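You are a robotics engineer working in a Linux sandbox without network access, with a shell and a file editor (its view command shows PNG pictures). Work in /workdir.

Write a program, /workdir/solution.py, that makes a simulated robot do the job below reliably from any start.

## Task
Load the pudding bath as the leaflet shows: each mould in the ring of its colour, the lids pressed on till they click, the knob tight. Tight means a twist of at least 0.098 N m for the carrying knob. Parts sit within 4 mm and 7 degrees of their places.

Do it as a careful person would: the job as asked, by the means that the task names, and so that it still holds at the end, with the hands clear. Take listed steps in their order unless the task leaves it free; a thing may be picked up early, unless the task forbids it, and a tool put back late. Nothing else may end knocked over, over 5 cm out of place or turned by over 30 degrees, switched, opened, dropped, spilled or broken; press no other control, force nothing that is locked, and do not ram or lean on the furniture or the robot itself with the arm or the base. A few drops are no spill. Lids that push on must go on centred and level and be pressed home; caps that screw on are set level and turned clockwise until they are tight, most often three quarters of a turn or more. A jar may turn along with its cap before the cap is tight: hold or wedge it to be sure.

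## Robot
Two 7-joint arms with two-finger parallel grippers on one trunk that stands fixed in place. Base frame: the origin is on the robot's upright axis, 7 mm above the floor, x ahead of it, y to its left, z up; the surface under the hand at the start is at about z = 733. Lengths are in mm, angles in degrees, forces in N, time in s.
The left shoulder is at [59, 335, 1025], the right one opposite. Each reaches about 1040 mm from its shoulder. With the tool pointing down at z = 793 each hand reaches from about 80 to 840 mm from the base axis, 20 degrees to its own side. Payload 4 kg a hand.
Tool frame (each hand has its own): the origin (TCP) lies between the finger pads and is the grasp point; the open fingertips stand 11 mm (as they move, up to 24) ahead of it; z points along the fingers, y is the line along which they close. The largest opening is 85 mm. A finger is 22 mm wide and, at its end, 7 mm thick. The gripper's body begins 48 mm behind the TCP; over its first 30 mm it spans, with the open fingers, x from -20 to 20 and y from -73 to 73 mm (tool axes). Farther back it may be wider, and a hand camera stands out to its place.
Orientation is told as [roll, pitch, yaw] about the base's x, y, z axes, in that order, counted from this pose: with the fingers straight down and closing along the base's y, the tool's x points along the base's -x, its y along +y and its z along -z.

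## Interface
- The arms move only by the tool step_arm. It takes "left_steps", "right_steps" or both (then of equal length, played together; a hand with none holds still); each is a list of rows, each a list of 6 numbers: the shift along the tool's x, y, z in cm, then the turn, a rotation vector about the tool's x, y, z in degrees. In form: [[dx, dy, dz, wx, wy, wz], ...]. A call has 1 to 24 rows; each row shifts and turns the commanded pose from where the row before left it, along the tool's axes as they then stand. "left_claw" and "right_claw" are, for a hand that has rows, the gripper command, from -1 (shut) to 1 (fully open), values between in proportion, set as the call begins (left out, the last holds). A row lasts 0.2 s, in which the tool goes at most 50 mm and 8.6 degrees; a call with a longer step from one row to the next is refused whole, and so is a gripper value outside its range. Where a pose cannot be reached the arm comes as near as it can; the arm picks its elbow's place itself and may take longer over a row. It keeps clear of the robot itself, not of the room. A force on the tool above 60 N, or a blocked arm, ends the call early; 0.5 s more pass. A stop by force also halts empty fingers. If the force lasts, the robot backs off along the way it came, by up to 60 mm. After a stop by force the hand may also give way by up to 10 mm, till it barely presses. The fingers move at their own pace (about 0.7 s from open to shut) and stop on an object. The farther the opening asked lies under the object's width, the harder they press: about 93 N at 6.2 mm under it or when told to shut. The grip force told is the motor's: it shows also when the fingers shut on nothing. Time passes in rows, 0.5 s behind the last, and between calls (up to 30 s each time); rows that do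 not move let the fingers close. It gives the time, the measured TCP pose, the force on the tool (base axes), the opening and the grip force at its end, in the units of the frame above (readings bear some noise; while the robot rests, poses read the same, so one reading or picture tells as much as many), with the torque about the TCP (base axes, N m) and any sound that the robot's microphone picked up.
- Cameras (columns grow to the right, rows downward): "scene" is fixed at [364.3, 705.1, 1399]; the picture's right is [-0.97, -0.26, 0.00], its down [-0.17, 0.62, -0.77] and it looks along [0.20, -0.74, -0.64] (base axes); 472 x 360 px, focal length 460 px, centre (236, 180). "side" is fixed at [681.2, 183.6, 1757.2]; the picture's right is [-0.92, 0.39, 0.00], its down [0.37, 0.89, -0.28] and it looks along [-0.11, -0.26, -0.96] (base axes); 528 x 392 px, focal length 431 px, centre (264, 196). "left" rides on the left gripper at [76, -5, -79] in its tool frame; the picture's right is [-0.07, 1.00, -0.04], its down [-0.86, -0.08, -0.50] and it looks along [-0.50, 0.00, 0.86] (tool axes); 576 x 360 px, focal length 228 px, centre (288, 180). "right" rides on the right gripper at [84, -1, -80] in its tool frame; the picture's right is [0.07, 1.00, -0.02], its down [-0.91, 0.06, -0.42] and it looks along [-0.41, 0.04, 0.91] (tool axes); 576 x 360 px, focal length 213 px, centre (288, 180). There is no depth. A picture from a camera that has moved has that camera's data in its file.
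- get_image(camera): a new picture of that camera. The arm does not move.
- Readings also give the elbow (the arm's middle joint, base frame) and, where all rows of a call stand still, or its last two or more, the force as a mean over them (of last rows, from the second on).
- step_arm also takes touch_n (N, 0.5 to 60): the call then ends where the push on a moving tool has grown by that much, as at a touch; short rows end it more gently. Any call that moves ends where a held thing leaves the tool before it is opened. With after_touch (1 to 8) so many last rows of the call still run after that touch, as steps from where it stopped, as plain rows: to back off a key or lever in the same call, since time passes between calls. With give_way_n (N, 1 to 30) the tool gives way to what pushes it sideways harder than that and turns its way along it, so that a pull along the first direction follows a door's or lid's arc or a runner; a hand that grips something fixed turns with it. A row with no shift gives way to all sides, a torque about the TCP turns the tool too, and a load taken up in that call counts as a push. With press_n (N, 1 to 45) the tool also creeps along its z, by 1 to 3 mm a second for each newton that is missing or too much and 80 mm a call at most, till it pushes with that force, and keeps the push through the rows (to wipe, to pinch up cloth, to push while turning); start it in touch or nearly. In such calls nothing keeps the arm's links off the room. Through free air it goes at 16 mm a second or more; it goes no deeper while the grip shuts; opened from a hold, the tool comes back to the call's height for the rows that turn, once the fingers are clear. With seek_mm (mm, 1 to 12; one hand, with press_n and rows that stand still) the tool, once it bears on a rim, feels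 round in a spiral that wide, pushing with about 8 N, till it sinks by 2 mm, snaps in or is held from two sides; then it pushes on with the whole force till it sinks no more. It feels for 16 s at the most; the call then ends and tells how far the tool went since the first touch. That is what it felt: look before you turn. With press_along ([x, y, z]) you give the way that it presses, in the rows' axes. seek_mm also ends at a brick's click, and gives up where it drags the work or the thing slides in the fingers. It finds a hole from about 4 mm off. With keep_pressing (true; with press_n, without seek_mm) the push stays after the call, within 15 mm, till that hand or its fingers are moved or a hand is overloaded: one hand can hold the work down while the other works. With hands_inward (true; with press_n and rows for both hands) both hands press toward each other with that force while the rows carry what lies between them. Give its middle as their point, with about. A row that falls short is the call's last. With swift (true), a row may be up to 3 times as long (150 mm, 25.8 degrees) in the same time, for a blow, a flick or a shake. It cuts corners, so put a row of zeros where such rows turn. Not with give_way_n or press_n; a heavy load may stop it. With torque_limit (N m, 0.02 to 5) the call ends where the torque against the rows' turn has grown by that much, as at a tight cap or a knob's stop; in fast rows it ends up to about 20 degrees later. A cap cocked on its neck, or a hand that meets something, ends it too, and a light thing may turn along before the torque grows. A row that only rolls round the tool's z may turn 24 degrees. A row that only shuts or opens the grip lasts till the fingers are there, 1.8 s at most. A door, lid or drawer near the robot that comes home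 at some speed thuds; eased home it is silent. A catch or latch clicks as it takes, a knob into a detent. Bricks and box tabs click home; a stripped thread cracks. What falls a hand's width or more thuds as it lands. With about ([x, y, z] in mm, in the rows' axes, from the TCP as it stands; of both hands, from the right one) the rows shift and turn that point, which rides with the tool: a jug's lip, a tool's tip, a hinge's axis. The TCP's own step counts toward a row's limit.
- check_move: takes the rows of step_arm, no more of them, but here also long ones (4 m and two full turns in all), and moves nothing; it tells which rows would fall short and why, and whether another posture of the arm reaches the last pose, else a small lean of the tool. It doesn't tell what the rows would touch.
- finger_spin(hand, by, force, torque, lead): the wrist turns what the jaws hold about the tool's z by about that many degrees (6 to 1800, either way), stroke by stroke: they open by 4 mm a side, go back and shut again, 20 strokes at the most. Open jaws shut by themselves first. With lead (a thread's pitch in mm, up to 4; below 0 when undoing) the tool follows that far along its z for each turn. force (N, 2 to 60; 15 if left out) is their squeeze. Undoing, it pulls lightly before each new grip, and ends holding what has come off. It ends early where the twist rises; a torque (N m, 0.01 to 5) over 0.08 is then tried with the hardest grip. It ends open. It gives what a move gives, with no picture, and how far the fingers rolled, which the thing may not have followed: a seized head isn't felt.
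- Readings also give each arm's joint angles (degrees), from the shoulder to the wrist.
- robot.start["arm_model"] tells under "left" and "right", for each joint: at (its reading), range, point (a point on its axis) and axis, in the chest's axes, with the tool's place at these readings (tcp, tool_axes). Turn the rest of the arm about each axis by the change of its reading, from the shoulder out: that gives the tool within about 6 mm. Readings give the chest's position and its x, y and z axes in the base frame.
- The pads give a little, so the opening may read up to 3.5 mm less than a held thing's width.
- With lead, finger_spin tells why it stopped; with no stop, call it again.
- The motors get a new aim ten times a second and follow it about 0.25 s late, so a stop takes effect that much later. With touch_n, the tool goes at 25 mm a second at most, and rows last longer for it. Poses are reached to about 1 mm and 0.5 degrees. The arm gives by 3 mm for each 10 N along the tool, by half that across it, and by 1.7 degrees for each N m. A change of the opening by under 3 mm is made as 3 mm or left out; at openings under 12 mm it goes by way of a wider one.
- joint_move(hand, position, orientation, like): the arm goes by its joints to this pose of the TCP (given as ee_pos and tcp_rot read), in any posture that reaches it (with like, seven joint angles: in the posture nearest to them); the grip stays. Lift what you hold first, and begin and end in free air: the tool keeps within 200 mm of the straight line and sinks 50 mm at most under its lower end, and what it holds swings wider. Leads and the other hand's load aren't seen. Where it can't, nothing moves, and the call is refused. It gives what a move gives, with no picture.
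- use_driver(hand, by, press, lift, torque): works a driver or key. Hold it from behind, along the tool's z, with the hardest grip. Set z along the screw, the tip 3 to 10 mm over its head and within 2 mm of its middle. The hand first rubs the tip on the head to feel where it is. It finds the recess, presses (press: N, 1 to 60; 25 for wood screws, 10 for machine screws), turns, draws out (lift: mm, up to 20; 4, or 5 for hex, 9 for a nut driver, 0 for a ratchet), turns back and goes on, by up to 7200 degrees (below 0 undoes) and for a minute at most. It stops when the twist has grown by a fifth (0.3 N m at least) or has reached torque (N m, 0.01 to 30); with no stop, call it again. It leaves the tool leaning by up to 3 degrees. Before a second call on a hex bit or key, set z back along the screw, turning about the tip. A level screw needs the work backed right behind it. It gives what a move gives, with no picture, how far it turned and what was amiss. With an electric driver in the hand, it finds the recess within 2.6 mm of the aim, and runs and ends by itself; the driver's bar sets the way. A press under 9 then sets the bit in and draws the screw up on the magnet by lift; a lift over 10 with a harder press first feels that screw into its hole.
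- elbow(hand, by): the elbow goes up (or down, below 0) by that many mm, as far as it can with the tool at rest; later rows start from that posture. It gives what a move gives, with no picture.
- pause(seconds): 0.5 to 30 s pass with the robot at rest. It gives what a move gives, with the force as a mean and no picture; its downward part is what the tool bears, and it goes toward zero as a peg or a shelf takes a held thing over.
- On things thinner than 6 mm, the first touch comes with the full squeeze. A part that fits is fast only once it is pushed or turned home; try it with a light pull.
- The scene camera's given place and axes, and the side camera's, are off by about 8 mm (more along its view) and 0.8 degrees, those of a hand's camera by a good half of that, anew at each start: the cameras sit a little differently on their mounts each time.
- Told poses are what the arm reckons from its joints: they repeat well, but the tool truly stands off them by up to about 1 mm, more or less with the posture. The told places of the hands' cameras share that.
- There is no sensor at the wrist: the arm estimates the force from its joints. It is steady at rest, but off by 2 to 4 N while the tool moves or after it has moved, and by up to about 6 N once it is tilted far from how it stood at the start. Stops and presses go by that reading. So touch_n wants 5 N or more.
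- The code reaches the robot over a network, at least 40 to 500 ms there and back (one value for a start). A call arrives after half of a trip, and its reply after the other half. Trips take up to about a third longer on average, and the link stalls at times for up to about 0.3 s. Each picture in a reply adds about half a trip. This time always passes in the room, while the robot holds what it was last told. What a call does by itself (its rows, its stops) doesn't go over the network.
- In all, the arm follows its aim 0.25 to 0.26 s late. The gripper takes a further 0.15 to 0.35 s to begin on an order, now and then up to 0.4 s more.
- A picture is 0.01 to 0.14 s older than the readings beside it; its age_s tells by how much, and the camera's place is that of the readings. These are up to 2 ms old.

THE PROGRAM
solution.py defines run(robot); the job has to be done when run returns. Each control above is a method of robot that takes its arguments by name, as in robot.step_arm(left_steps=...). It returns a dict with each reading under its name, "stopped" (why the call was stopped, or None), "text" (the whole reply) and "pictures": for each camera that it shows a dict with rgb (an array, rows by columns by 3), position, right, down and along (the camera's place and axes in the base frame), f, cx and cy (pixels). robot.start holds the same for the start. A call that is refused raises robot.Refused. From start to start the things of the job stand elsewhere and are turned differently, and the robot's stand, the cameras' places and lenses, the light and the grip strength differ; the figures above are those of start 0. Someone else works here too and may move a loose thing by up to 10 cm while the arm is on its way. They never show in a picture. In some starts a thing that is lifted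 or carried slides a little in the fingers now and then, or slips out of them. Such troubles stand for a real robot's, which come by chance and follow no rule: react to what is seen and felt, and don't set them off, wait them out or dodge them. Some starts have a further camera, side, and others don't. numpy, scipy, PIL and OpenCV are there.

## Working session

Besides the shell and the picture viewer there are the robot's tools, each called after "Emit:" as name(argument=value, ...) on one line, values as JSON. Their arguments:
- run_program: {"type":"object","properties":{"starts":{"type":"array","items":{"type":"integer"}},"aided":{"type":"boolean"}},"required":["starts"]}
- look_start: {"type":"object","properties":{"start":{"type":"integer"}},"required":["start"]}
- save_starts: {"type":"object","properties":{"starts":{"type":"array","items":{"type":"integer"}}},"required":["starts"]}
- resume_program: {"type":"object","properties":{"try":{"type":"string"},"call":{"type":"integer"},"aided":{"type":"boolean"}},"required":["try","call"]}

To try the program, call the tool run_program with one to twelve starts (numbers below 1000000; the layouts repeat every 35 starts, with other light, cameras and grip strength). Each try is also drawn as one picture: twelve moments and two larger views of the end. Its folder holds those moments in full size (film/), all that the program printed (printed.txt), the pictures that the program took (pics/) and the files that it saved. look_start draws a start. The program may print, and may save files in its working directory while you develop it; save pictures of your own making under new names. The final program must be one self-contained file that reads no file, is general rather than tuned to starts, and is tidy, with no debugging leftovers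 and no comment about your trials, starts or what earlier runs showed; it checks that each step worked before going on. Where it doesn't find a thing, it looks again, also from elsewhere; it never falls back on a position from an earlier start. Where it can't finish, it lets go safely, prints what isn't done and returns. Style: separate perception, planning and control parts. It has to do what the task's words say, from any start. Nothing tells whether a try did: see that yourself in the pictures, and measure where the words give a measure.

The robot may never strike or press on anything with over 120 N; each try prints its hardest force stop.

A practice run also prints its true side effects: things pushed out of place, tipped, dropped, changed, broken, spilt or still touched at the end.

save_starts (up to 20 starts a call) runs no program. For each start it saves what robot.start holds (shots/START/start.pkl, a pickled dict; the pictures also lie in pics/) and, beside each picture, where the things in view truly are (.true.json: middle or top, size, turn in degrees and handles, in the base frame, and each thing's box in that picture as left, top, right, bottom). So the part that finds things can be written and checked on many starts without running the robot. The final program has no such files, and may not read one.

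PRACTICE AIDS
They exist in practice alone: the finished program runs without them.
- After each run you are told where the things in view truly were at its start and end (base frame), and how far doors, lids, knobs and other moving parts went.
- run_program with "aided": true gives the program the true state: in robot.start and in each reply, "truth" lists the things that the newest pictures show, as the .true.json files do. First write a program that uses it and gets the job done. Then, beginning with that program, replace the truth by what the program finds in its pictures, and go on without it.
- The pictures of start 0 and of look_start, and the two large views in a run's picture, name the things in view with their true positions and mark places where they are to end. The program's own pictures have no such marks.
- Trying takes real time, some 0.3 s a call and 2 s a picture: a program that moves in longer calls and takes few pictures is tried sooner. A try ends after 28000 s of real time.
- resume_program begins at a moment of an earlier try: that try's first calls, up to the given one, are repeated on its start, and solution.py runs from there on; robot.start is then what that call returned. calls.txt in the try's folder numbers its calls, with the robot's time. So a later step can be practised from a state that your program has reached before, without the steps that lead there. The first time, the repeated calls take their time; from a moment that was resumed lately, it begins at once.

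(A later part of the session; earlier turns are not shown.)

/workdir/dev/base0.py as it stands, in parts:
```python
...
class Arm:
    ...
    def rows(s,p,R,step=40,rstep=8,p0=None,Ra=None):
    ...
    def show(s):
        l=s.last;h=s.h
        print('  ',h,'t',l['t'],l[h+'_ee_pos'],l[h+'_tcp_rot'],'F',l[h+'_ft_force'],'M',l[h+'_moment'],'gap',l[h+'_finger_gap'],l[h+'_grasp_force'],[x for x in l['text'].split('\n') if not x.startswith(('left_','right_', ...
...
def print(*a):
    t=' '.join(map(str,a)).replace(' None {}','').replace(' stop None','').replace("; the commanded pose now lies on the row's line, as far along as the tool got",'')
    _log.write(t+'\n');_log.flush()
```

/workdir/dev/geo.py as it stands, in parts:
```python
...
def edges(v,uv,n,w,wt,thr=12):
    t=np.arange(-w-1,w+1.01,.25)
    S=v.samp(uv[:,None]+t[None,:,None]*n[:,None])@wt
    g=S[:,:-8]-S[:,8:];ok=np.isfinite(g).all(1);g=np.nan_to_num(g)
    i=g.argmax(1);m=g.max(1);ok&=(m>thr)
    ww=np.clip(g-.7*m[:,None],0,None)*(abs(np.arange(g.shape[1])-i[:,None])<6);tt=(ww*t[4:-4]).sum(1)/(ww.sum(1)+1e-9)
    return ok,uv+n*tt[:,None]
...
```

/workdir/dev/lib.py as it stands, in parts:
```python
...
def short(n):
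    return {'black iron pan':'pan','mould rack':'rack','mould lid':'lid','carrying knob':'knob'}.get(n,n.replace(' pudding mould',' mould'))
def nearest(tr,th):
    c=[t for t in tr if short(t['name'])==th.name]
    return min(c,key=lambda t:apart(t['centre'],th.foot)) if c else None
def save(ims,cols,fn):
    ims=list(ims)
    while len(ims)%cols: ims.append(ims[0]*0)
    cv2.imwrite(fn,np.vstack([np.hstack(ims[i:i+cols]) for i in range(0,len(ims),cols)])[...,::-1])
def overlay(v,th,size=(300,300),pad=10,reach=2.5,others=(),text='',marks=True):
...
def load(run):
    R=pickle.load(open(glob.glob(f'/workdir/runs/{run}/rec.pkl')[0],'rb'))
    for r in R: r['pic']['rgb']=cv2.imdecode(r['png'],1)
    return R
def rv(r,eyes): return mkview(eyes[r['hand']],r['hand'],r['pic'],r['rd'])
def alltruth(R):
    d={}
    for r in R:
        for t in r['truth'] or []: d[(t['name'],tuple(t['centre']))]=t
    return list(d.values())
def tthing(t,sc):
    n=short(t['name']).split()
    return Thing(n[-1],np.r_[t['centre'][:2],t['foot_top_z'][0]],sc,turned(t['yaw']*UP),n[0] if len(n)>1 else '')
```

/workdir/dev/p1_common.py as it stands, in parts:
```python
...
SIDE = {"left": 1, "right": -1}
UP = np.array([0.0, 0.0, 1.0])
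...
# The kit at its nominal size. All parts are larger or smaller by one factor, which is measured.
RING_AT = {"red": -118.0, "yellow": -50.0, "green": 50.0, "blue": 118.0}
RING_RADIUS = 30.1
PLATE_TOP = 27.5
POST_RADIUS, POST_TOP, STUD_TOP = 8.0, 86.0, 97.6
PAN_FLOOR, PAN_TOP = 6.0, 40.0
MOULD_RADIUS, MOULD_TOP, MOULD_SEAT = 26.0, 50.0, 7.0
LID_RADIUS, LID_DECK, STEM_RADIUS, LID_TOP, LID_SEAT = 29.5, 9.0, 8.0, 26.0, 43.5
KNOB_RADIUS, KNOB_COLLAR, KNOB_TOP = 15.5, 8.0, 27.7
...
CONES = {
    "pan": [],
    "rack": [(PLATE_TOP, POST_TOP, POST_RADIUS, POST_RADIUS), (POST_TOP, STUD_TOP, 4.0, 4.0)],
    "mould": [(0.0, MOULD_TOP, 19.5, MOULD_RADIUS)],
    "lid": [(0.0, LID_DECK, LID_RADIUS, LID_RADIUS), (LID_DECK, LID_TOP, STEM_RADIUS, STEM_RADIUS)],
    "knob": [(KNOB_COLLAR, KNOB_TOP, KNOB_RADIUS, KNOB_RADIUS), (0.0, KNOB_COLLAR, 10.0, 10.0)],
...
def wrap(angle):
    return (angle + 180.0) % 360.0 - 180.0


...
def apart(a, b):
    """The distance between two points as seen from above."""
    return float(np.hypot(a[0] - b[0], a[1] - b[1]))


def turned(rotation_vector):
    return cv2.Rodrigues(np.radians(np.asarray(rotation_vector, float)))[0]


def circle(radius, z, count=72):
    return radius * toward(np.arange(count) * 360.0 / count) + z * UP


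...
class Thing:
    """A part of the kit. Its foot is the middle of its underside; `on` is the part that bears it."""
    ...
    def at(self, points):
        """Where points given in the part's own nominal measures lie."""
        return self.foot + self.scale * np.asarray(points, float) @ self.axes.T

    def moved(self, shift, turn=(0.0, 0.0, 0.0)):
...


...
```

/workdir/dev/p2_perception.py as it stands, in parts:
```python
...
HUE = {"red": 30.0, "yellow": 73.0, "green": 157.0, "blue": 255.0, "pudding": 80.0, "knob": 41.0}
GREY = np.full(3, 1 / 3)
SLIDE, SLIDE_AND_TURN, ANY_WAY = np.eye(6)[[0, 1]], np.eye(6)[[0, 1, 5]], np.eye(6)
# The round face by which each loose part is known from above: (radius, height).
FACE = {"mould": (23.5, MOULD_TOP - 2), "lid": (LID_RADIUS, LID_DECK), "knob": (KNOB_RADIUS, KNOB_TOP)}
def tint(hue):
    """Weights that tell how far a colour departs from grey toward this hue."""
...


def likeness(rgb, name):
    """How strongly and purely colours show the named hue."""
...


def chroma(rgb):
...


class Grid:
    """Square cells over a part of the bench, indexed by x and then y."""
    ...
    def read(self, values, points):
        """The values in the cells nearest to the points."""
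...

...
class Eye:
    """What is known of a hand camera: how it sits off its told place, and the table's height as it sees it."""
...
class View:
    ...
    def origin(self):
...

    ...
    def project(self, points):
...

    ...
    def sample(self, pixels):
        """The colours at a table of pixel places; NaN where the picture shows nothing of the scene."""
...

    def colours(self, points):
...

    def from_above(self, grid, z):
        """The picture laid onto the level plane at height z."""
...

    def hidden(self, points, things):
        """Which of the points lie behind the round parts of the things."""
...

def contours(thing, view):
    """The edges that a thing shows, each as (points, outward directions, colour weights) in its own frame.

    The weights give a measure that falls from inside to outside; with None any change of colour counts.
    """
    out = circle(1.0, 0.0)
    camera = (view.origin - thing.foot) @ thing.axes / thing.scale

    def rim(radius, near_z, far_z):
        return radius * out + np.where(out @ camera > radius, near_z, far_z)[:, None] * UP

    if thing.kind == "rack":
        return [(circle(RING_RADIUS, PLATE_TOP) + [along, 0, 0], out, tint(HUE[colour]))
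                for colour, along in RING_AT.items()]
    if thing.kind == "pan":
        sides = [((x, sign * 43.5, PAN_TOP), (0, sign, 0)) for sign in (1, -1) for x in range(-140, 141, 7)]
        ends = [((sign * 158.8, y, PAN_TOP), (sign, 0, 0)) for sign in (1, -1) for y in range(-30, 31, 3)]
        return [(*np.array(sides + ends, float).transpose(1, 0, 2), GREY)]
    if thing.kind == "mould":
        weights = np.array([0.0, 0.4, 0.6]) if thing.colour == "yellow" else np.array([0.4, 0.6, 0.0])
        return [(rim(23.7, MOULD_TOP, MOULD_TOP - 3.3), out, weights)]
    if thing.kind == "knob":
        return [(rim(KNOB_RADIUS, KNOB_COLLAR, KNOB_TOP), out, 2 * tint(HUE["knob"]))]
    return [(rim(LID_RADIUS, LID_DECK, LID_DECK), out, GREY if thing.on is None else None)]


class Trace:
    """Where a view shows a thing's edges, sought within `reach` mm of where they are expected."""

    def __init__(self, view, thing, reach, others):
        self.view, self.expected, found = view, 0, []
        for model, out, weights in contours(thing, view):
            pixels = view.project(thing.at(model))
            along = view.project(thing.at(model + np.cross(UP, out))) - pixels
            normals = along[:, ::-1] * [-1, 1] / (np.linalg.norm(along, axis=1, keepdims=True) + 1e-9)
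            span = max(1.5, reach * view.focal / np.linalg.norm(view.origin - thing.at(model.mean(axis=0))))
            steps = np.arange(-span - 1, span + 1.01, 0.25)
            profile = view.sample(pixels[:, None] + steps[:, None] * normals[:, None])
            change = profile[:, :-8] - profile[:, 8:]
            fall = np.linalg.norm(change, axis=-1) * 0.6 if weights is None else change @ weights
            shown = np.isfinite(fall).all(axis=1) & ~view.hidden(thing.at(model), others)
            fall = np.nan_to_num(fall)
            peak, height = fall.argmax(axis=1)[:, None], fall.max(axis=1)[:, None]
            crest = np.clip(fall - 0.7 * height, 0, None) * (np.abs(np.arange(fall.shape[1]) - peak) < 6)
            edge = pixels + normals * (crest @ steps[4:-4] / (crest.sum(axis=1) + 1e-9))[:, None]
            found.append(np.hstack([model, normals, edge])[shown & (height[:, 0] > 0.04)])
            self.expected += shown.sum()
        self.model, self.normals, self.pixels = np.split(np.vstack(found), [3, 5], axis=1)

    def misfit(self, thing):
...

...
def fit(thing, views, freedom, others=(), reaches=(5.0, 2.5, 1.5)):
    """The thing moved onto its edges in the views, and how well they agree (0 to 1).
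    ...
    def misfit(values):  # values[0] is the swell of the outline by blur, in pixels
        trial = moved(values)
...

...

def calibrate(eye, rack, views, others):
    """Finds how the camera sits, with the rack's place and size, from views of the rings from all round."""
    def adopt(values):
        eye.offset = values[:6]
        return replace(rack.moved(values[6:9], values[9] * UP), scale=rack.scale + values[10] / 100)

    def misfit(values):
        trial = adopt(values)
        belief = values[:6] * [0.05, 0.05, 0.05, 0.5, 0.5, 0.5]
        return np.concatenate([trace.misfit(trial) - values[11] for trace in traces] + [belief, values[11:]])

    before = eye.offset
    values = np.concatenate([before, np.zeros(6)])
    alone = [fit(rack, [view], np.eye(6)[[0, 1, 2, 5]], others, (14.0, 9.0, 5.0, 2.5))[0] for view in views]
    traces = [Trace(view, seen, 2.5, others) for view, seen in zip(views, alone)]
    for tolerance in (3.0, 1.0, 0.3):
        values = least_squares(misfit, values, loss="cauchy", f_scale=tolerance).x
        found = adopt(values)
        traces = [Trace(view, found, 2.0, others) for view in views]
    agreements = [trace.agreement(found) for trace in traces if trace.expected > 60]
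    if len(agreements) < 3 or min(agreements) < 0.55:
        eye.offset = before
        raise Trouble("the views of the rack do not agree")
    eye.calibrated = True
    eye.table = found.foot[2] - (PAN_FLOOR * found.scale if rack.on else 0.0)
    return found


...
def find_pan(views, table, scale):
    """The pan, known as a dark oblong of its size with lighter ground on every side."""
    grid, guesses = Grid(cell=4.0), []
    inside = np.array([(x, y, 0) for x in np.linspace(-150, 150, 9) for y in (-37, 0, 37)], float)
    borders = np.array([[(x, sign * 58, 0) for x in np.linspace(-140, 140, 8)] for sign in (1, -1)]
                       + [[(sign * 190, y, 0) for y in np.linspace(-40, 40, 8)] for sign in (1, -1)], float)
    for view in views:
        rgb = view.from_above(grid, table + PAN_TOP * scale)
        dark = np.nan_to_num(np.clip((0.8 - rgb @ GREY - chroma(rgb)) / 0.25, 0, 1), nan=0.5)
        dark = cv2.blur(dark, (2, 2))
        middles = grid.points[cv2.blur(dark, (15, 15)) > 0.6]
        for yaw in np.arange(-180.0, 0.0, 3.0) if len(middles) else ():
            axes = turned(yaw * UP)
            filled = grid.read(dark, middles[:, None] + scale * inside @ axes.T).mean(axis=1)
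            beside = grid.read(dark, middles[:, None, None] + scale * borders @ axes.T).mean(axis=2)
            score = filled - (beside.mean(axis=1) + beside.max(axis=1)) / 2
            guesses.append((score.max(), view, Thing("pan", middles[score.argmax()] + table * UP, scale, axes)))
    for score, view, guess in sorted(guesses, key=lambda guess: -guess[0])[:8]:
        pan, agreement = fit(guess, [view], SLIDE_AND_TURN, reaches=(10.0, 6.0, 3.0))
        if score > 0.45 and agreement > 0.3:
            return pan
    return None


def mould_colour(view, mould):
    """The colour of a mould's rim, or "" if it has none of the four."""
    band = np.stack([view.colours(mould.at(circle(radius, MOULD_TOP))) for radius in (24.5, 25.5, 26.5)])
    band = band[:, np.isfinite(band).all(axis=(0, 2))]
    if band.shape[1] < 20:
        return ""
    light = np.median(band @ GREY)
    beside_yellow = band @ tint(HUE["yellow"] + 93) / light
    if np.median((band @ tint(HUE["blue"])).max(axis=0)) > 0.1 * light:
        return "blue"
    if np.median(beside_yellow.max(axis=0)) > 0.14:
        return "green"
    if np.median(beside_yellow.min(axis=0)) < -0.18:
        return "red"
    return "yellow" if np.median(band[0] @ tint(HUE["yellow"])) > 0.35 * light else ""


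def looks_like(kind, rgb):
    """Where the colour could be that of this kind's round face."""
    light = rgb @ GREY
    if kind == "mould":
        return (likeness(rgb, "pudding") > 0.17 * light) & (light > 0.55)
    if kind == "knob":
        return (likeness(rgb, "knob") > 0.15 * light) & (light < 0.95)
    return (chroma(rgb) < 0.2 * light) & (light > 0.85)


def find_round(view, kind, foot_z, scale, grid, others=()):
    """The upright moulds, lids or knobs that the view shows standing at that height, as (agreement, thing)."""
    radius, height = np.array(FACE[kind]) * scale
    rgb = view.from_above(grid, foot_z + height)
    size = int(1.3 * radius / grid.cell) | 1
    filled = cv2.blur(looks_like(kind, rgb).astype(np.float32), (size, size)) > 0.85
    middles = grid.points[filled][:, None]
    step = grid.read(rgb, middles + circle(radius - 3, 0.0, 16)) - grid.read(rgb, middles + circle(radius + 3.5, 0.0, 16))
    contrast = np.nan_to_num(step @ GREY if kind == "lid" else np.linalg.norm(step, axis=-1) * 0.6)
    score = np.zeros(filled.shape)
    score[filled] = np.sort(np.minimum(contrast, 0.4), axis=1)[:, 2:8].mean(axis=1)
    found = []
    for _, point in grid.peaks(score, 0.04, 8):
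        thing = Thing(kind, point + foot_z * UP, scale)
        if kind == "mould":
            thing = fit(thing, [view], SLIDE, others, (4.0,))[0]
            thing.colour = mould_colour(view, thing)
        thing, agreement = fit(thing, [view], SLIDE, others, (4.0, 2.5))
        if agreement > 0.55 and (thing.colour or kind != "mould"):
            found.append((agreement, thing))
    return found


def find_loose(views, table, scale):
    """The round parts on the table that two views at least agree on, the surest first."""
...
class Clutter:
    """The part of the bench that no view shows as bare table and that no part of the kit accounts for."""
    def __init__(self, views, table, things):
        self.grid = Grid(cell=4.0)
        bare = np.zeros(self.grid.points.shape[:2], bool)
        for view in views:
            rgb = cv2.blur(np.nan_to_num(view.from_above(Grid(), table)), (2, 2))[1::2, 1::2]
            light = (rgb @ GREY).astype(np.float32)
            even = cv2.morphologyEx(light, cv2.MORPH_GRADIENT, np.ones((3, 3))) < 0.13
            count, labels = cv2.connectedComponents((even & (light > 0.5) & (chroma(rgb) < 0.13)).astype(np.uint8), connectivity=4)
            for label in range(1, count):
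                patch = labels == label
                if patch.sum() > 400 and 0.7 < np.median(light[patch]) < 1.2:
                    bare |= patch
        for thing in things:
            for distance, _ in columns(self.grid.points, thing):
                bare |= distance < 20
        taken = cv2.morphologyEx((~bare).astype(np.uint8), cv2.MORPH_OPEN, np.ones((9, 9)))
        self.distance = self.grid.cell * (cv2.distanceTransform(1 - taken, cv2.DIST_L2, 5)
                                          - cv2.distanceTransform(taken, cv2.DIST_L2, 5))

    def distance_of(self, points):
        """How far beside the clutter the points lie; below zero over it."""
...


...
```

```bash
cd /workdir/dev && cat > t3.py <<'E'
from lib import *
cal=pickle.load(open('cal.pkl','rb'))
for run,(h,off,foot,yaw,s) in cal.items():
    R=load(run);tr=alltruth(R);eyes={k:Eye() for k in SIDE};eye=eyes[h];eye.offset=off
    sc=[t for t in tr if 'iron pan' in t['name']][0]['size'][0]/354
    vs=[rv(r,eyes) for r in R if r['hand']==h];f0=vs[0].focal
    rack=Thing('rack',foot,s,turned(yaw*UP));T=tthing(nearest(tr,rack),sc)
    allt=[Trace(v,rack,2.5,[rack]) for v in vs]
    line=run[4:]
    for trs,fz,ff in ((allt,0,0),(allt[3:8],1,0),(allt,1,0),(allt,1,1)):
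        def res(x):
            eye.offset=x[:6]
            for v in vs:v.focal=f0*(1+ff*x[12]/100)
            t=replace(rack.moved(x[6:9],x[9]*UP),scale=s+x[10]/100);res.t=t
            return np.concatenate([q.misfit(t)-x[11] for q in trs]+[x[:6]*[.05,.05,.05,.5,.5,.5],x[11:]*[1,.01],[fz*100*(t.foot[2]-T.foot[2])]])
        r=least_squares(res,np.r_[off,np.zeros(7)],loss='soft_l1',f_scale=.3);res(r.x)
        line+=f" | {np.round(res.t.foot-T.foot,1)} s{res.t.scale/sc:.3f} r{np.median(abs(r.fun)):.2f}"+(f" f{r.x[12]:.2f} sw{r.x[11]:.2f}" if ff else '')
    print(line)
E
python t3.py
```

```text
start1 | [-0.   0.4 -1.3] s1.006 r0.09 | [-0.2  0.4 -0. ] s0.999 r0.10 | [-0.1  0.5 -0. ] s1.006 r0.10 | [-0.1  0.5 -0. ] s1.006 r0.10 f-0.02 sw-0.04
start3 | [-0.2  0.1 -1.8] s1.007 r0.08 | [-0.6  0.1 -0. ] s1.005 r0.10 | [-0.5  0.1 -0. ] s1.006 r0.10 | [-0.5  0.1 -0. ] s1.006 r0.11 f-0.24 sw-0.12
start12 | [ 0.4 -0.3 -1.8] s1.006 r0.07 | [-0.  -0.5 -0. ] s1.001 r0.09 | [ 0.2 -0.3 -0. ] s1.006 r0.11 | [ 0.2 -0.3 -0. ] s1.006 r0.11 f-0.15 sw-0.07
start14 | [ 0.4  0.1 -0.9] s1.007 r0.10 | [ 0.2  0.2 -0. ] s1.005 r0.09 | [ 0.3  0.1 -0. ] s1.006 r0.10 | [ 0.3  0.1 -0. ] s1.006 r0.10 f0.22 sw-0.03
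start142 | [0.8 0.4 0.6] s1.000 r0.13 | [ 1. -0.  0.] s1.008 r0.11 | [0.9 0.3 0. ] s0.999 r0.14 | [0.9 0.3 0. ] s1.000 r0.13 f0.35 sw0.02
start145 | [-0.4 -0.5 -0.4] s1.005 r0.11 | [-0.5 -0.3  0. ] s1.003 r0.08 | [-0.5 -0.5 -0. ] s1.005 r0.11 | [-0.5 -0.5 -0. ] s1.005 r0.11 f-0.01 sw-0.04
start150 | [1.2 0.1 0.1] s1.006 r0.11 | [ 1.2 -0.1 -0. ] s1.004 r0.10 | [1.2 0.1 0. ] s1.006 r0.11 | [1.2 0.1 0. ] s1.006 r0.11 f-0.03 sw-0.11
start153 | [ 0.2 -0.2  0.3] s1.008 r0.11 | [ 0.2 -0.2 -0. ] s1.014 r0.08 | [ 0.3 -0.2  0. ] s1.008 r0.11 | [ 0.3 -0.2  0. ] s1.008 r0.11 f-0.08 sw-0.06
start155 | [ 0.2  0.6 -1.4] s1.007 r0.10 | [-0.1  0.5 -0. ] s1.004 r0.12 | [ 0.   0.6 -0. ] s1.006 r0.12 | [ 0.   0.6 -0. ] s1.006 r0.12 f-0.18 sw-0.11
start159 | [-0.7  0.9 -0.7] s1.004 r0.09 | [-0.8  0.9 -0. ] s0.999 r0.09 | [-0.7  0.9 -0. ] s1.004 r0.11 | [-0.7  0.9 -0. ] s1.004 r0.10 f-0.28 sw-0.09
start17 | [-0.9 -0.1 -0.6] s1.006 r0.13 | [-0.9  0.1 -0. ] s1.005 r0.09 | [-0.9 -0.1 -0. ] s1.006 r0.13 | [-0.9 -0.1 -0. ] s1.007 r0.13 f0.30 sw-0.12
start4 | [-0.2 -0.4 -2.2] s1.004 r0.16 | [-0.6 -0.5  0. ] s0.995 r0.08 | [-0.5 -0.5 -0. ] s1.003 r0.18 | [-0.5 -0.5 -0. ] s1.003 r0.15 f-0.76 sw-0.10
start7 | [-0.6 -0.1 -1. ] s1.007 r0.09 | [-0.8 -0.2 -0. ] s1.006 r0.09 | [-0.7 -0.1 -0. ] s1.007 r0.10 | [-0.7 -0.1 -0. ] s1.007 r0.10 f-0.01 sw-0.10
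start9 | [-0.2 -0.2 -1. ] s1.007 r0.10 | [-0.3 -0.1 -0. ] s1.003 r0.12 | [-0.3 -0.2 -0. ] s1.007 r0.11 | [-0.3 -0.2 -0. ] s1.007 r0.11 f-0.02 sw-0.02
```

```bash
cd /workdir/dev && cat > t4.py <<'E'
from lib import *
import lib
cal=pickle.load(open('cal.pkl','rb'));rows=[];ims=[];new={}
for run,(h,off,foot,yaw,s) in cal.items():
    R=load(run);tr=alltruth(R);eyes={k:Eye() for k in SIDE};eye=eyes[h];eye.offset=off
    P=[t for t in tr if 'iron pan' in t['name']][0];sc=P['size'][0]/354
    vs=[rv(r,eyes) for r in R if r['hand']==h]
    rack=Thing('rack',foot,s,turned(yaw*UP));T=tthing(nearest(tr,rack),sc)
    trs=[Trace(v,rack,2.5,[rack]) for v in vs];M=[q.model.copy() for q in trs];A=np.array(list(RING_AT.values()))
    def res(x):
        eye.offset=x[:6];t=replace(rack.moved(x[6:9],x[9]*UP),scale=sc);res.t=t
        for q,m in zip(trs,M):
            k=abs(m[:,:1]-A).argmin(1);q.model=m.copy();q.model[:,0]-=A[k];q.model[:,:2]*=x[12]/RING_RADIUS;q.model[:,0]+=np.array([-x[10],-x[11],x[11],x[10]])[k]
        return np.concatenate([q.misfit(t) for q in trs]+[x[:6]*[.05,.05,.05,.5,.5,.5]])
    r=least_squares(res,np.r_[off,np.zeros(4),118,50,30],loss='soft_l1',f_scale=.3);res(r.x);rows.append(np.r_[r.x[10:],(res.t.foot-T.foot)[2]/sc+PLATE_TOP])
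    new[run]=(h,eye.offset,res.t.foot+.8*UP,res.t.yaw,sc)
    pan=tthing(P,sc);pan.foot[2]=res.t.foot[2]+.8
    g=np.moveaxis(np.mgrid[-60:60:.4,90:190:.4],0,-1)[...,::-1];g=np.dstack([g,np.full(g.shape[:2],40)])
    im=np.clip(np.nan_to_num(vs[-1].sample(vs[-1].project(pan.at(g))))*200,0,255).astype(np.uint8)
    for y in (-47.2,-43.5,43.5,47.2): im[int((y+60)/.4),:40:2]=(255,0,255)
    for x in (158.8,162.5,177): im[130:170:2,int((x-90)/.4)]=(255,0,255)
    ims.append(im)
print(np.mean(rows,0).round(2),np.std(rows,0).round(2));save(ims,7,'a.png');pickle.dump(new,open('cal2.pkl','wb'))
E
python t4.py
```

```text
[118.66  50.28  30.35  26.81] [0.23 0.1  0.09 0.8 ]
```

View /workdir/dev/a.png

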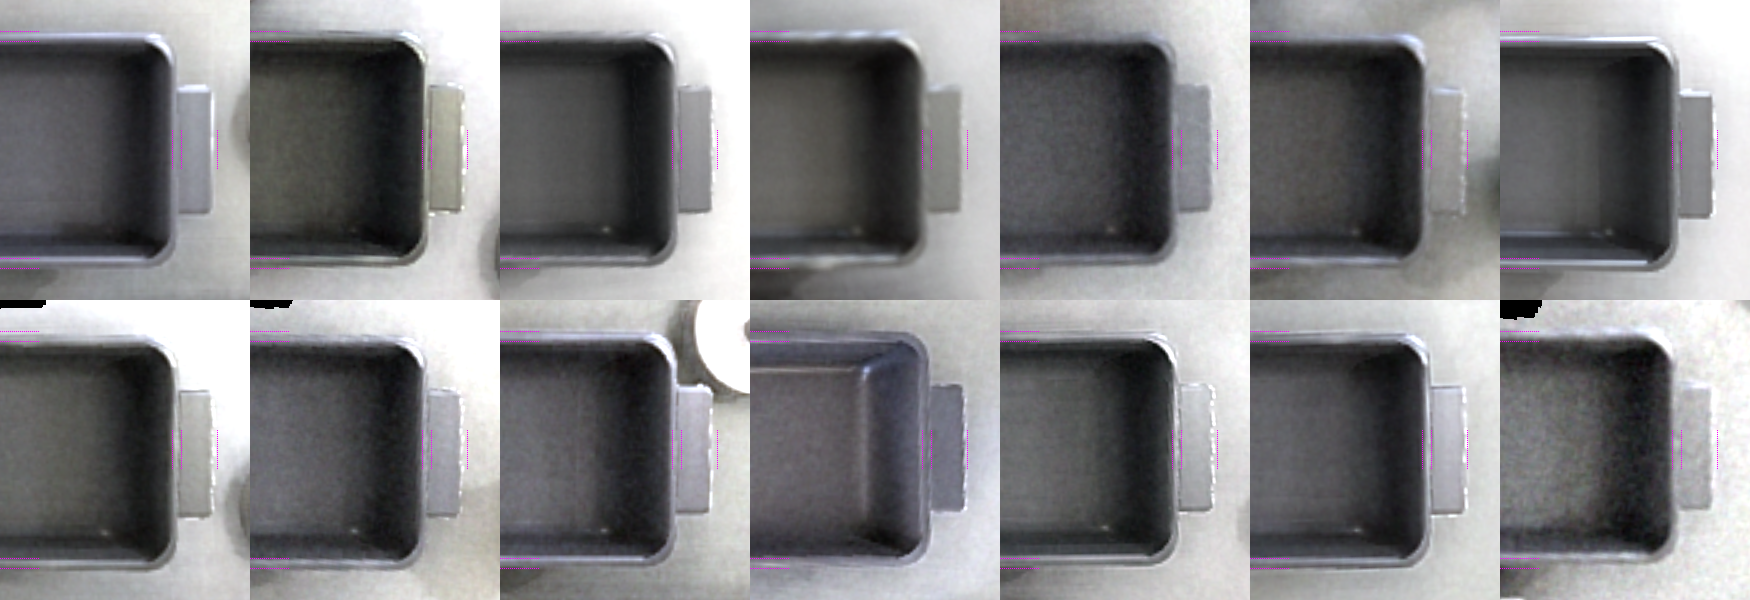

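```bash
cd /workdir/dev && cat > ed.py <<'E'
def sub(f,*pairs):
    s=open(f).read()
    for a,b in zip(pairs[::2],pairs[1::2]):
        if isinstance(a,tuple):
            i=s.index(a[0]);j=s.index(a[1],i+1) if a[1] else len(s);s=s[:i]+b+s[j:]
        else:
            assert s.count(a)==1,(f,s.count(a),a);s=s.replace(a,b)
    open(f,'w').write(s)
P1,P2,P3,P4,P5='p1_common.py','p2_perception.py','p3_planning.py','p4_control.py','p5_job.py'
E
python - <<'E'
from ed import *
sub(P1,'{"red": -118.0, "yellow": -50.0, "green": 50.0, "blue": 118.0}','{"red": -118.7, "yellow": -50.3, "green": 50.3, "blue": 118.7}','RING_RADIUS = 30.1','RING_RADIUS = 30.4','PLATE_TOP = 27.5','PLATE_TOP = 26.8')
sub(P2,('def contours(','class Trace:'),'''def stronger(weights):
    """An edge at which this mix of the colour channels is stronger inside than outside."""
    return lambda inside, outside: (inside - outside) @ np.asarray(weights)


def darker(inside, outside):
    return 0.3 * np.log((outside @ GREY + 0.1) / (inside @ GREY + 0.1))


def different(inside, outside):
    return 0.6 * np.linalg.norm(inside - outside, axis=-1)


def contours(thing, view):
    """The edges that a thing shows, each as (points, outward directions, kind of edge) in its own frame."""
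    out = circle(1.0, 0.0)
    camera = (view.origin - thing.foot) @ thing.axes / thing.scale

    def rim(radius, near_z, far_z):
        return radius * out + np.where(out @ camera > radius, near_z, far_z)[:, None] * UP

    if thing.kind == "rack":
        return [(circle(RING_RADIUS, PLATE_TOP) + [along, 0, 0], out, stronger(tint(HUE[colour])))
                for colour, along in RING_AT.items()]
    if thing.kind == "pan":
        sides = [((x, sign * 43.0, PAN_TOP), (0, sign, 0)) for sign in (1, -1) for x in range(-140, 141, 7)]
        ends = [((sign * 157.8, y, PAN_TOP), (sign, 0, 0)) for sign in (1, -1) for y in range(-30, 31, 3)]
        return [(*np.array(sides + ends, float).transpose(1, 0, 2), darker)]
    if thing.kind == "mould":
        pudding = (0.0, 0.4, 0.6) if thing.colour == "yellow" else (0.4, 0.6, 0.0)
        return [(rim(23.7, MOULD_TOP, MOULD_TOP - 3.3), out, stronger(pudding))]
    if thing.kind == "knob":
        return [(rim(KNOB_RADIUS, KNOB_COLLAR, KNOB_TOP), out, stronger(2 * tint(HUE["knob"])))]
    return [(rim(LID_RADIUS, LID_DECK, LID_DECK), out, stronger(GREY) if thing.on is None else different)]


''','for model, out, weights in contours','for model, out, edge_kind in contours',
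'''            change = profile[:, :-8] - profile[:, 8:]
            fall = np.linalg.norm(change, axis=-1) * 0.6 if weights is None else change @ weights
''','''            fall = edge_kind(profile[:, :-8], profile[:, 8:])
''')
E
cat >> lib.py <<'E'
def surveyed(pat='01[12]_*'):
    cal=pickle.load(open('/workdir/dev/cal2.pkl','rb'))
    for run,(h,off,foot,yaw,s) in cal.items():
        R=load(run);tr=alltruth(R);eyes={k:Eye() for k in SIDE};vs=[rv(r,eyes) for r in R];eyes[h].offset=off
        yield run,R,tr,vs,Thing('rack',foot,s,turned(yaw*UP))
E
cat > t5.py <<'E'
from lib import *
ims=[]
for run,R,tr,vs,rack in surveyed():
    T=rack.foot[2];s=rack.scale;t0=time.time()
    pan=find_pan(vs[:6],T,s)
    if pan is None: print(run,'NO PAN');continue
    P=tthing(nearest(tr,pan),s);e=lambda p:f"{np.round((p.foot-P.foot)[:2]-(rack.foot-tthing(nearest(tr,rack),s).foot)[:2],1)} {wrap(2*(p.yaw-P.yaw))/2:.2f}"
    p1,a1=fit(pan,vs[-1:],SLIDE_AND_TURN,[rack],(8,5,3,2));p2,a2=fit(p1,vs[6:11],SLIDE_AND_TURN,[rack])
    t1=time.time();L=find_loose(vs,T,s);t2=time.time()
    good=[];txt=''
    for th in L:
        t=nearest(tr,th)
        if t and apart(t['centre'],th.foot)<15: good.append(th);txt+=f"{apart(t['centre'],th.foot):.0f} "
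        else: txt+=f"[{th.name} {th.foot[:2].round()}] "
    print(run[4:],'|',e(p1),f'{a1:.2f} |',e(p2),f'{a2:.2f} |',len(good),txt,f'{t1-t0:.1f} {t2-t1:.1f}')
    c=Clutter(vs,T,good+[p1,rack]);g=Grid()
    im=np.nanmedian([v.from_above(g,T) for v in vs],0);im=np.clip(np.nan_to_num(im)*130,0,255).astype(np.uint8)
    m=(c.distance_of(g.points)<0).astype(np.uint8);im[m>0,2]//=2;im[cv2.morphologyEx(m,cv2.MORPH_GRADIENT,np.ones((2,2)))>0]=(255,0,255)
    ims.append(cv2.resize(im[::-1,::-1],None,fx=.75,fy=.75,interpolation=cv2.INTER_AREA))
save(ims,4,'a.png')
E
python t5.py 2>&1 | grep -v -i "warn\|nanmedian"
```

```text
start1 | [-0.3 -0.9] 0.01 0.96 | [-1.5 -1. ] 0.21 0.65 | 7 2 2 2 0 3 3 2  1.1 1.4
start3 | [-0.2 -1.2] -0.17 1.00 | [-0.3 -1.8] -0.13 0.87 | 8 3 1 2 1 3 2 1 0  1.5 1.7
start12 | [ 0.4 16.6] -0.01 0.76 | [-0.8 15.1] 0.00 0.64 | 8 3 3 3 2 2 2 1 3  1.3 1.2
start14 | [-0.5 -0.2] -0.35 1.00 | [-0.8  0. ] -0.07 0.78 | 9 4 0 6 5 2 4 0 4 2  1.5 1.7
start142 | [-0.6 -1.5] -0.35 0.95 | [ 0.1 -1.8] -0.21 0.86 | 7 2 2 3 2 3 2 1 [knob [ 641. -218.]]  1.1 1.7
start145 | [-0.3 -0.7] 0.26 0.99 | [-1.1 -0.9] 0.16 0.89 | 8 0 3 1 4 3 5 4 1 [knob [ 470. -492.]] [knob [ 710. -330.]]  1.7 1.6
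start150 | [-0.7 -1.2] 0.28 0.93 | [-1.7 -0.9] 0.48 0.83 | 9 2 2 2 2 2 3 2 3 3  1.6 1.5
start153 | [-0.5 -0.3] 0.51 1.00 | [-2.  -0.8] 0.53 0.89 | 7 1 3 2 2 2 2 1 [knob [ 810. -545.]]  1.6 1.2
start155 | [-0.3 -0.9] 0.37 0.99 | [-1.1 -1.3] 0.39 0.74 | 8 2 3 1 3 1 4 3 1  1.2 1.1
start159 | [ -0.7 -17.4] 0.14 0.72 | [ -1.9 -16.8] 0.28 0.70 | 9 2 1 1 2 2 2 2 1 2 [knob [ 760. -469.]]  1.5 1.5
start17 | [ 0.4 -0.8] -0.44 0.97 | [-0.1 -1.4] -0.27 0.88 | 6 3 5 5 1 4 6  1.0 1.3
start4 | [-0.6 -1.3] -0.04 0.98 | [-0.8 -1. ] 0.02 0.87 | 8 3 2 2 2 3 4 5 1  1.2 1.4
start7 | [ 0.2 -1.7] 0.00 1.00 | [-0.3 -1.4] 0.06 0.86 | 9 2 1 2 2 1 2 1 1 1  1.5 1.4
start9 | [17.   1.9] 0.92 0.43 | [13.6  1.5] 0.18 0.44 | 6 3 1 2 3 3 4 [yellow mould [ 650. -440.]]  1.5 1.4
```

View /workdir/dev/a.png

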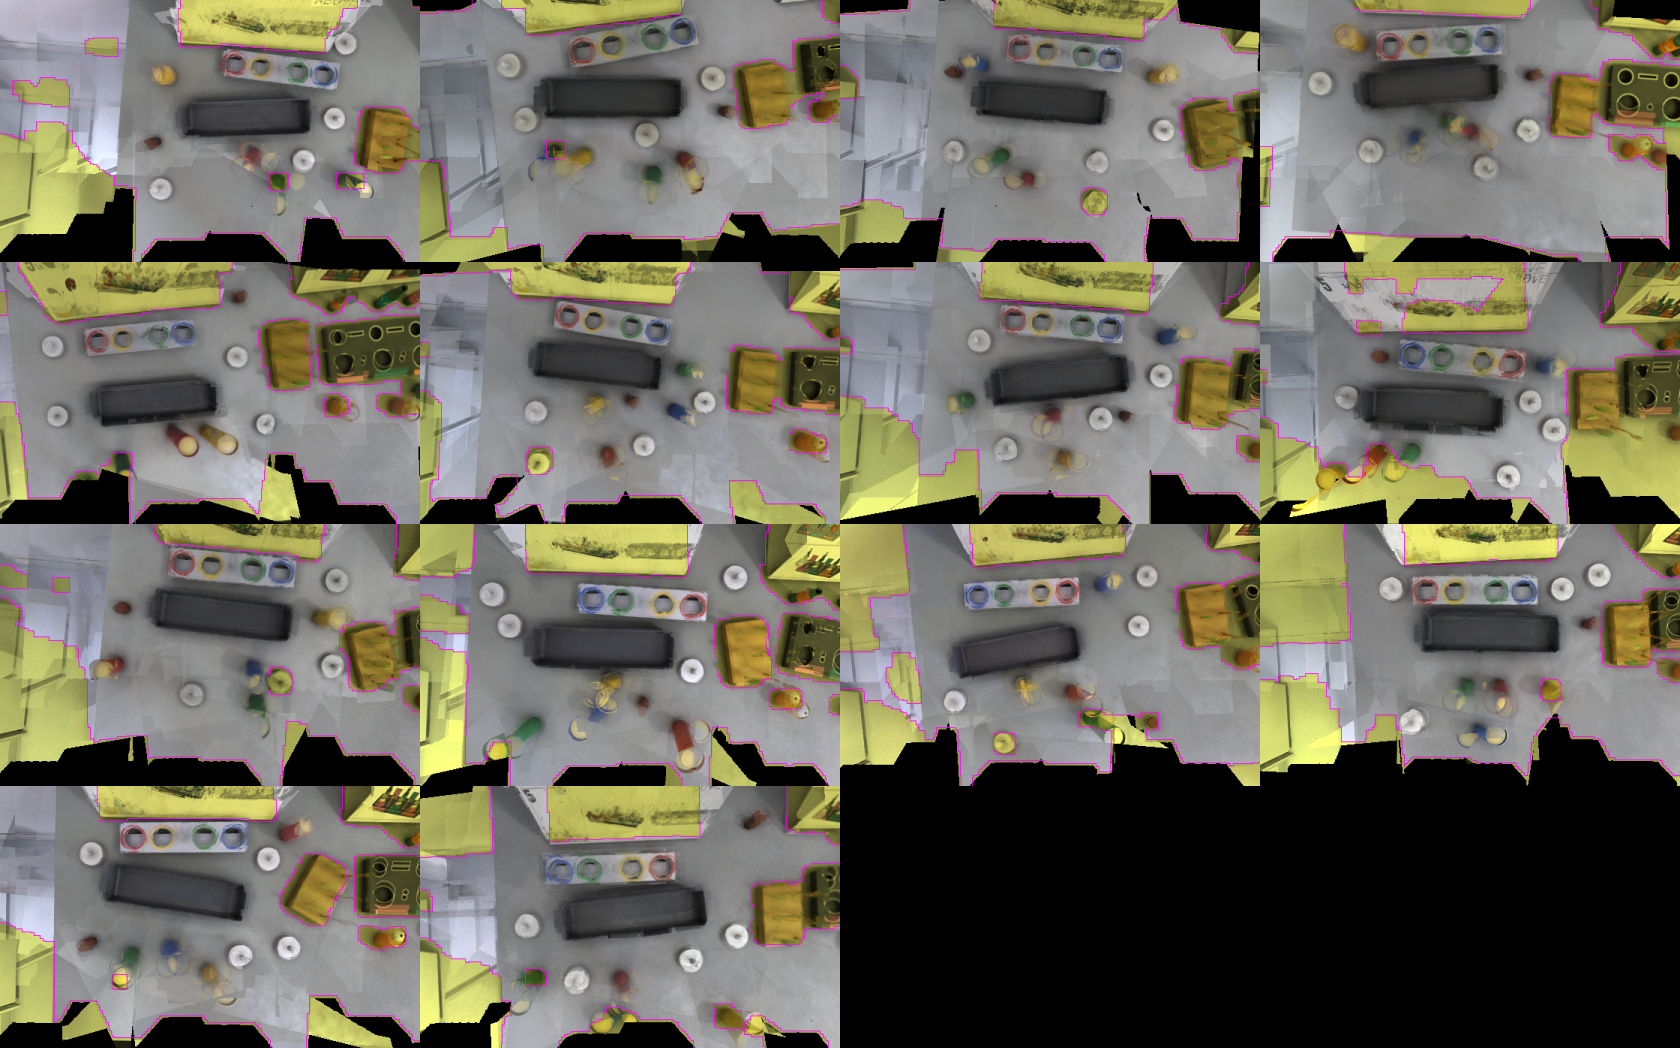

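```bash
cd /workdir/dev && python - <<'E'
from ed import *
sub(P2,('        for yaw in np.arange(-180.0, 0.0, 3.0)','def mould_colour'),'''        trials = []
        for yaw in np.arange(-180.0, 0.0, 3.0) if len(middles) else ():
            axes = turned(yaw * UP)
            filled = grid.read(dark, middles[:, None] + scale * inside @ axes.T).mean(axis=1)
            beside = grid.read(dark, middles[:, None, None] + scale * borders @ axes.T).mean(axis=2)
            score = filled - (beside.mean(axis=1) + beside.max(axis=1)) / 2
            trials.append((score.max(), Thing("pan", middles[score.argmax()] + table * UP, scale, axes)))
        score, guess = max(trials, key=lambda trial: trial[0], default=(0.0, None))
        if score > 0.4:
            pan, agreement = fit(guess, [view], SLIDE_AND_TURN, reaches=WIDE_SEARCH)
            guesses.append((score + agreement, pan))
    score, pan = max(guesses, key=lambda guess: guess[0], default=(0.0, None))
    return pan if score > 1.1 else None


''','''# The round face by''','''WIDE_SEARCH = (22.0, 12.0, 6.0, 3.0, 2.0)
# The round face by''','patch.sum() > 400 and 0.7 < np.median(light[patch]) < 1.2','patch.sum() > 1500 and 0.7 < np.median(light[patch]) < 1.2','distance < 20','distance < 14',
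'''        if agreement > 0.55 and (thing.colour or kind != "mould"):''','''        if agreement > 0.6 and (thing.colour or kind != "mould") and stands_out(view, thing):''',
'def find_round(','''def stands_out(view, thing):
    """Whether the thing's round face is of one colour, and much of the ground about it of another."""
    radius, height = FACE[thing.kind]
    face, ground = (view.colours(thing.at(np.concatenate([circle(r, height, 24) for r in radii])))
                    for radii in ((0.55 * radius, 0.75 * radius), (radius + 7, radius + 12)))
    face, ground = (rgb[np.isfinite(rgb).all(axis=1)] for rgb in (face, ground))
    if min(len(face), len(ground)) < 16:
        return False
    colour = np.median(face, axis=0)
    even = np.mean(different(face, colour) < 0.18 * (colour @ GREY))
    plain = ground @ GREY < 0.95 * (colour @ GREY) if thing.kind == "lid" else ~looks_like(thing.kind, ground)
    if thing.kind == "knob" and thing.on is None:
        plain = (chroma(ground) < 0.17) & (ground @ GREY > colour @ GREY)
    return even > 0.65 and plain.mean() > 0.55


def find_round(''')
E
cat > t6.py <<'E'
from lib import *
from collections import defaultdict
S=defaultdict(list);bad=[];miss=[]
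for run,R,tr,vs,rack in surveyed():
    T=rack.foot[2];s=rack.scale
    pan=find_pan(vs[:6],T,s);P=tthing(nearest(tr,pan),s);p1,a1=fit(pan,vs[-1:],SLIDE_AND_TURN,[rack],WIDE_SEARCH)
    print(run[4:],np.round((pan.foot-P.foot)[:2]),np.round((p1.foot-P.foot)[:2],1),round(a1,2),end='; ')
    parts=[tthing(t,s) for t in tr if short(t['name']).split()[-1] in FACE]
    for i,v in enumerate(vs):
        F=[(a,th) for k in FACE for a,th in find_round(v,k,T,s,Grid())]
        for a,th in F:
            if not any(p.name==th.name and apart(p.foot,th.foot)<20 for p in parts): bad.append(overlay(v,th,(130,130),20,text=f'{th.name} {a:.2f}',marks=False))
        for p in parts:
            r,z=FACE[p.kind];pts=p.at(circle(r+4,z))
            if not np.isfinite(v.colours(pts)).all() or v.hidden(pts,[q for q in parts if q is not p]).mean()>.1: continue
            ob=np.degrees(np.arctan2(apart(v.origin,p.foot),v.origin[2]-p.foot[2]-z))
            a=[a for a,th in F if th.name==p.name and apart(p.foot,th.foot)<20]
            S[p.name,ob>35].append(a[0] if a else 0)
            if ob<45 and not a: miss.append(overlay(v,p,(130,130),14,text=f'{run[9:]} {i} {ob:.0f}',marks=False))
print()
for k in sorted(S): print(k,len(S[k]),np.mean(np.array(S[k])>0).round(2),np.percentile(S[k],[5,25,50]).round(2))
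print(len(bad),len(miss));save(bad[:24]+[bad[0]*0]+miss[:35],12,'a.png')
E
python t6.py
```

```text
start1 [-1.  6.] [-0.3 -0.5] 0.96; start3 [-0. -1.] [-0.5 -1.1] 1.0; start12 [ 1. -5.] [-0.7 -0.7] 0.96; start14 [ 8. 15.] [6.8 2. ] 0.39; start142 [-2. -2.] [ 0.2 -1.2] 0.96; start145 [-0. -1.] [-0.7 -1.2] 1.0; start150 [3. 0.] [ 0.5 -1.1] 0.94; start153 [-7.  1.] [-0.3 -0.5] 1.0; start155 [-0.  0.] [-0.1 -0.3] 0.99; start159 [0. 4.] [-0.8 -0.4] 0.97; start17 [ -4. -11.] [-0.5 -0.9] 0.97; start4 [ 4. -9.] [6.6 7.8] 0.13; start7 [-1. -2.] [-0.3 -1.8] 1.0; start9 [15.  2.] [14.9  4.7] 0.32; 
('blue mould', np.False_) 17 1.0 [0.92 0.97 0.99]
('blue mould', np.True_) 23 1.0 [0.84 0.97 0.99]
('green mould', np.False_) 12 0.92 [0.46 0.86 0.97]
('green mould', np.True_) 18 0.94 [0.68 0.84 0.91]
('knob', np.False_) 19 1.0 [0.94 0.97 1.  ]
('knob', np.True_) 41 0.8 [0.   0.78 0.85]
('lid', np.False_) 66 1.0 [0.97 1.   1.  ]
('lid', np.True_) 137 0.94 [0.   0.99 1.  ]
('red mould', np.False_) 12 1.0 [0.92 0.95 0.98]
('red mould', np.True_) 25 0.92 [0.14 0.86 0.97]
('yellow mould', np.False_) 16 0.94 [0.48 0.72 0.74]
('yellow mould', np.True_) 28 0.82 [0.   0.68 0.76]
5 8
```

View /workdir/dev/a.png

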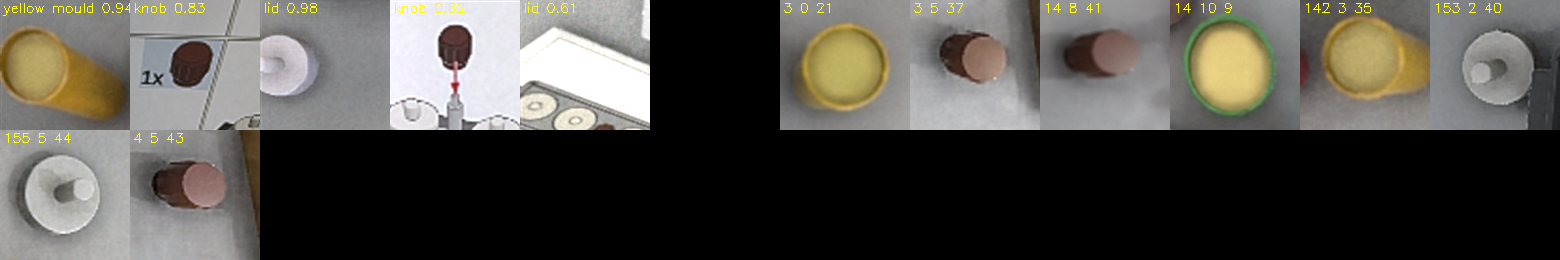

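```bash
cd /workdir/dev && python - <<'E'
from ed import *
sub(P2,'WIDE_SEARCH = (22.0, 12.0, 6.0, 3.0, 2.0)\n','''# The mixes of red, green and blue that best tell the pudding from the rim of each mould.
PUDDING = {"red": (-0.3, 1.0, -0.2), "yellow": (-0.5, 0.6, 0.8), "green": (1.1, -0.3, -0.3), "blue": (0.7, 0.4, -0.7)}
''',
'fit(guess, [view], SLIDE_AND_TURN, reaches=WIDE_SEARCH)','fit(align(guess, view), [view], SLIDE_AND_TURN, reaches=(3.0, 2.0))',
'def calibrate(','''def align(thing, view):
    """The thing shifted by up to 24 mm and turned by up to 4 degrees to where most of its edges show."""
    shifts, trials = Grid(((-24, -24), (25, 25)), 1.5).points.reshape(-1, 1, 3), []
    for turn in np.arange(-4.0, 4.1, 0.8):
        trial, score = thing.moved(0.0, turn * UP), 0.0
        for model, out, edge_kind in contours(trial, view):
            sides = (view.sample(view.project(trial.at(model + step * out) + shifts)) for step in (-1.8, 1.8))
            score = score + np.clip(np.nan_to_num(edge_kind(*sides)), -0.05, 0.2).sum(axis=1)
        trials.append((score.max(), trial.moved(shifts[score.argmax(), 0])))
    return max(trials, key=lambda trial: trial[0])[1]


def calibrate(''',
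('''        pudding = (0.0''','''    if thing.kind == "knob":
        return [(rim'''),'''        edges = [(rim(23.7, MOULD_TOP, MOULD_TOP - 3.3), out, stronger(PUDDING[thing.colour or "blue"]))]
        if thing.colour and thing.on is None:
            _, top, low_radius, top_radius = CONES["mould"][0]
            wall_shows = out @ camera > low_radius + (top_radius - low_radius) * camera[2] / top
            outline = np.where(wall_shows[:, None], circle(low_radius, 0.0), circle(top_radius, top))
            edges.append((outline, out, stronger(tint(HUE[thing.colour]))))
        return edges
''',
'(likeness(rgb, "knob") > 0.15 * light) & (light < 0.95)','(likeness(rgb, "knob") > 0.1 * light) & (light < 1.3)',
'plain = (chroma(ground) < 0.17) & (ground @ GREY > colour @ GREY)','plain = (chroma(ground) < 0.17) & (ground @ GREY > 0.5)',
'even > 0.65 and plain.mean() > 0.55','even > 0.55 and plain.mean() > 0.5')
E
sed -i 's/p1,a1=fit(pan,vs\[-1:\],SLIDE_AND_TURN,\[rack\],WIDE_SEARCH)/p1,a1=fit(align(pan,vs[-1]),vs[-1:],SLIDE_AND_TURN,[rack],(3,2))/' t6.py; python t6.py
```

```text
start1 [-1.  6.] [-0.3 -0.5] 0.96; start3 [-0. -1.] [-0.5 -1.1] 1.0; start12 [ 1. -7.] [-0.7 -0.7] 0.96; start14 [-1.  1.] [-0.1 -0.1] 1.0; start142 [-2.  1.] [ 0.2 -1.1] 0.97; start145 [-1. -1.] [-0.7 -1.2] 1.0; start150 [3. 0.] [ 0.5 -1.1] 0.94; start153 [-9.  5.] [-0.3 -0.5] 1.0; start155 [-0.  0.] [-0.1 -0.3] 0.99; start159 [1. 2.] [-0.8 -0.4] 0.97; start17 [ -4. -11.] [-0.5 -0.9] 0.97; start4 [ 4. -9.] [-0.8 -1.7] 0.98; start7 [-1. -2.] [-0.3 -1.8] 1.0; start9 [ 2. 25.] [-1.3 -0.6] 0.96; 
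('blue mould', np.False_) 17 1.0 [0.76 0.78 0.83]
('blue mould', np.True_) 23 1.0 [0.78 0.93 0.94]
('green mould', np.False_) 12 1.0 [0.81 0.87 0.98]
('green mould', np.True_) 18 0.94 [0.7  0.85 0.92]
('knob', np.False_) 19 1.0 [0.94 0.97 1.  ]
('knob', np.True_) 41 0.9 [0.   0.81 0.85]
('lid', np.False_) 66 1.0 [0.97 1.   1.  ]
('lid', np.True_) 137 0.94 [0.   0.99 1.  ]
('red mould', np.False_) 12 1.0 [0.87 0.94 0.99]
('red mould', np.True_) 25 0.92 [0.16 0.94 0.99]
('yellow mould', np.False_) 16 0.88 [0.   0.67 0.69]
('yellow mould', np.True_) 28 0.89 [0.   0.69 0.77]
11 7
```

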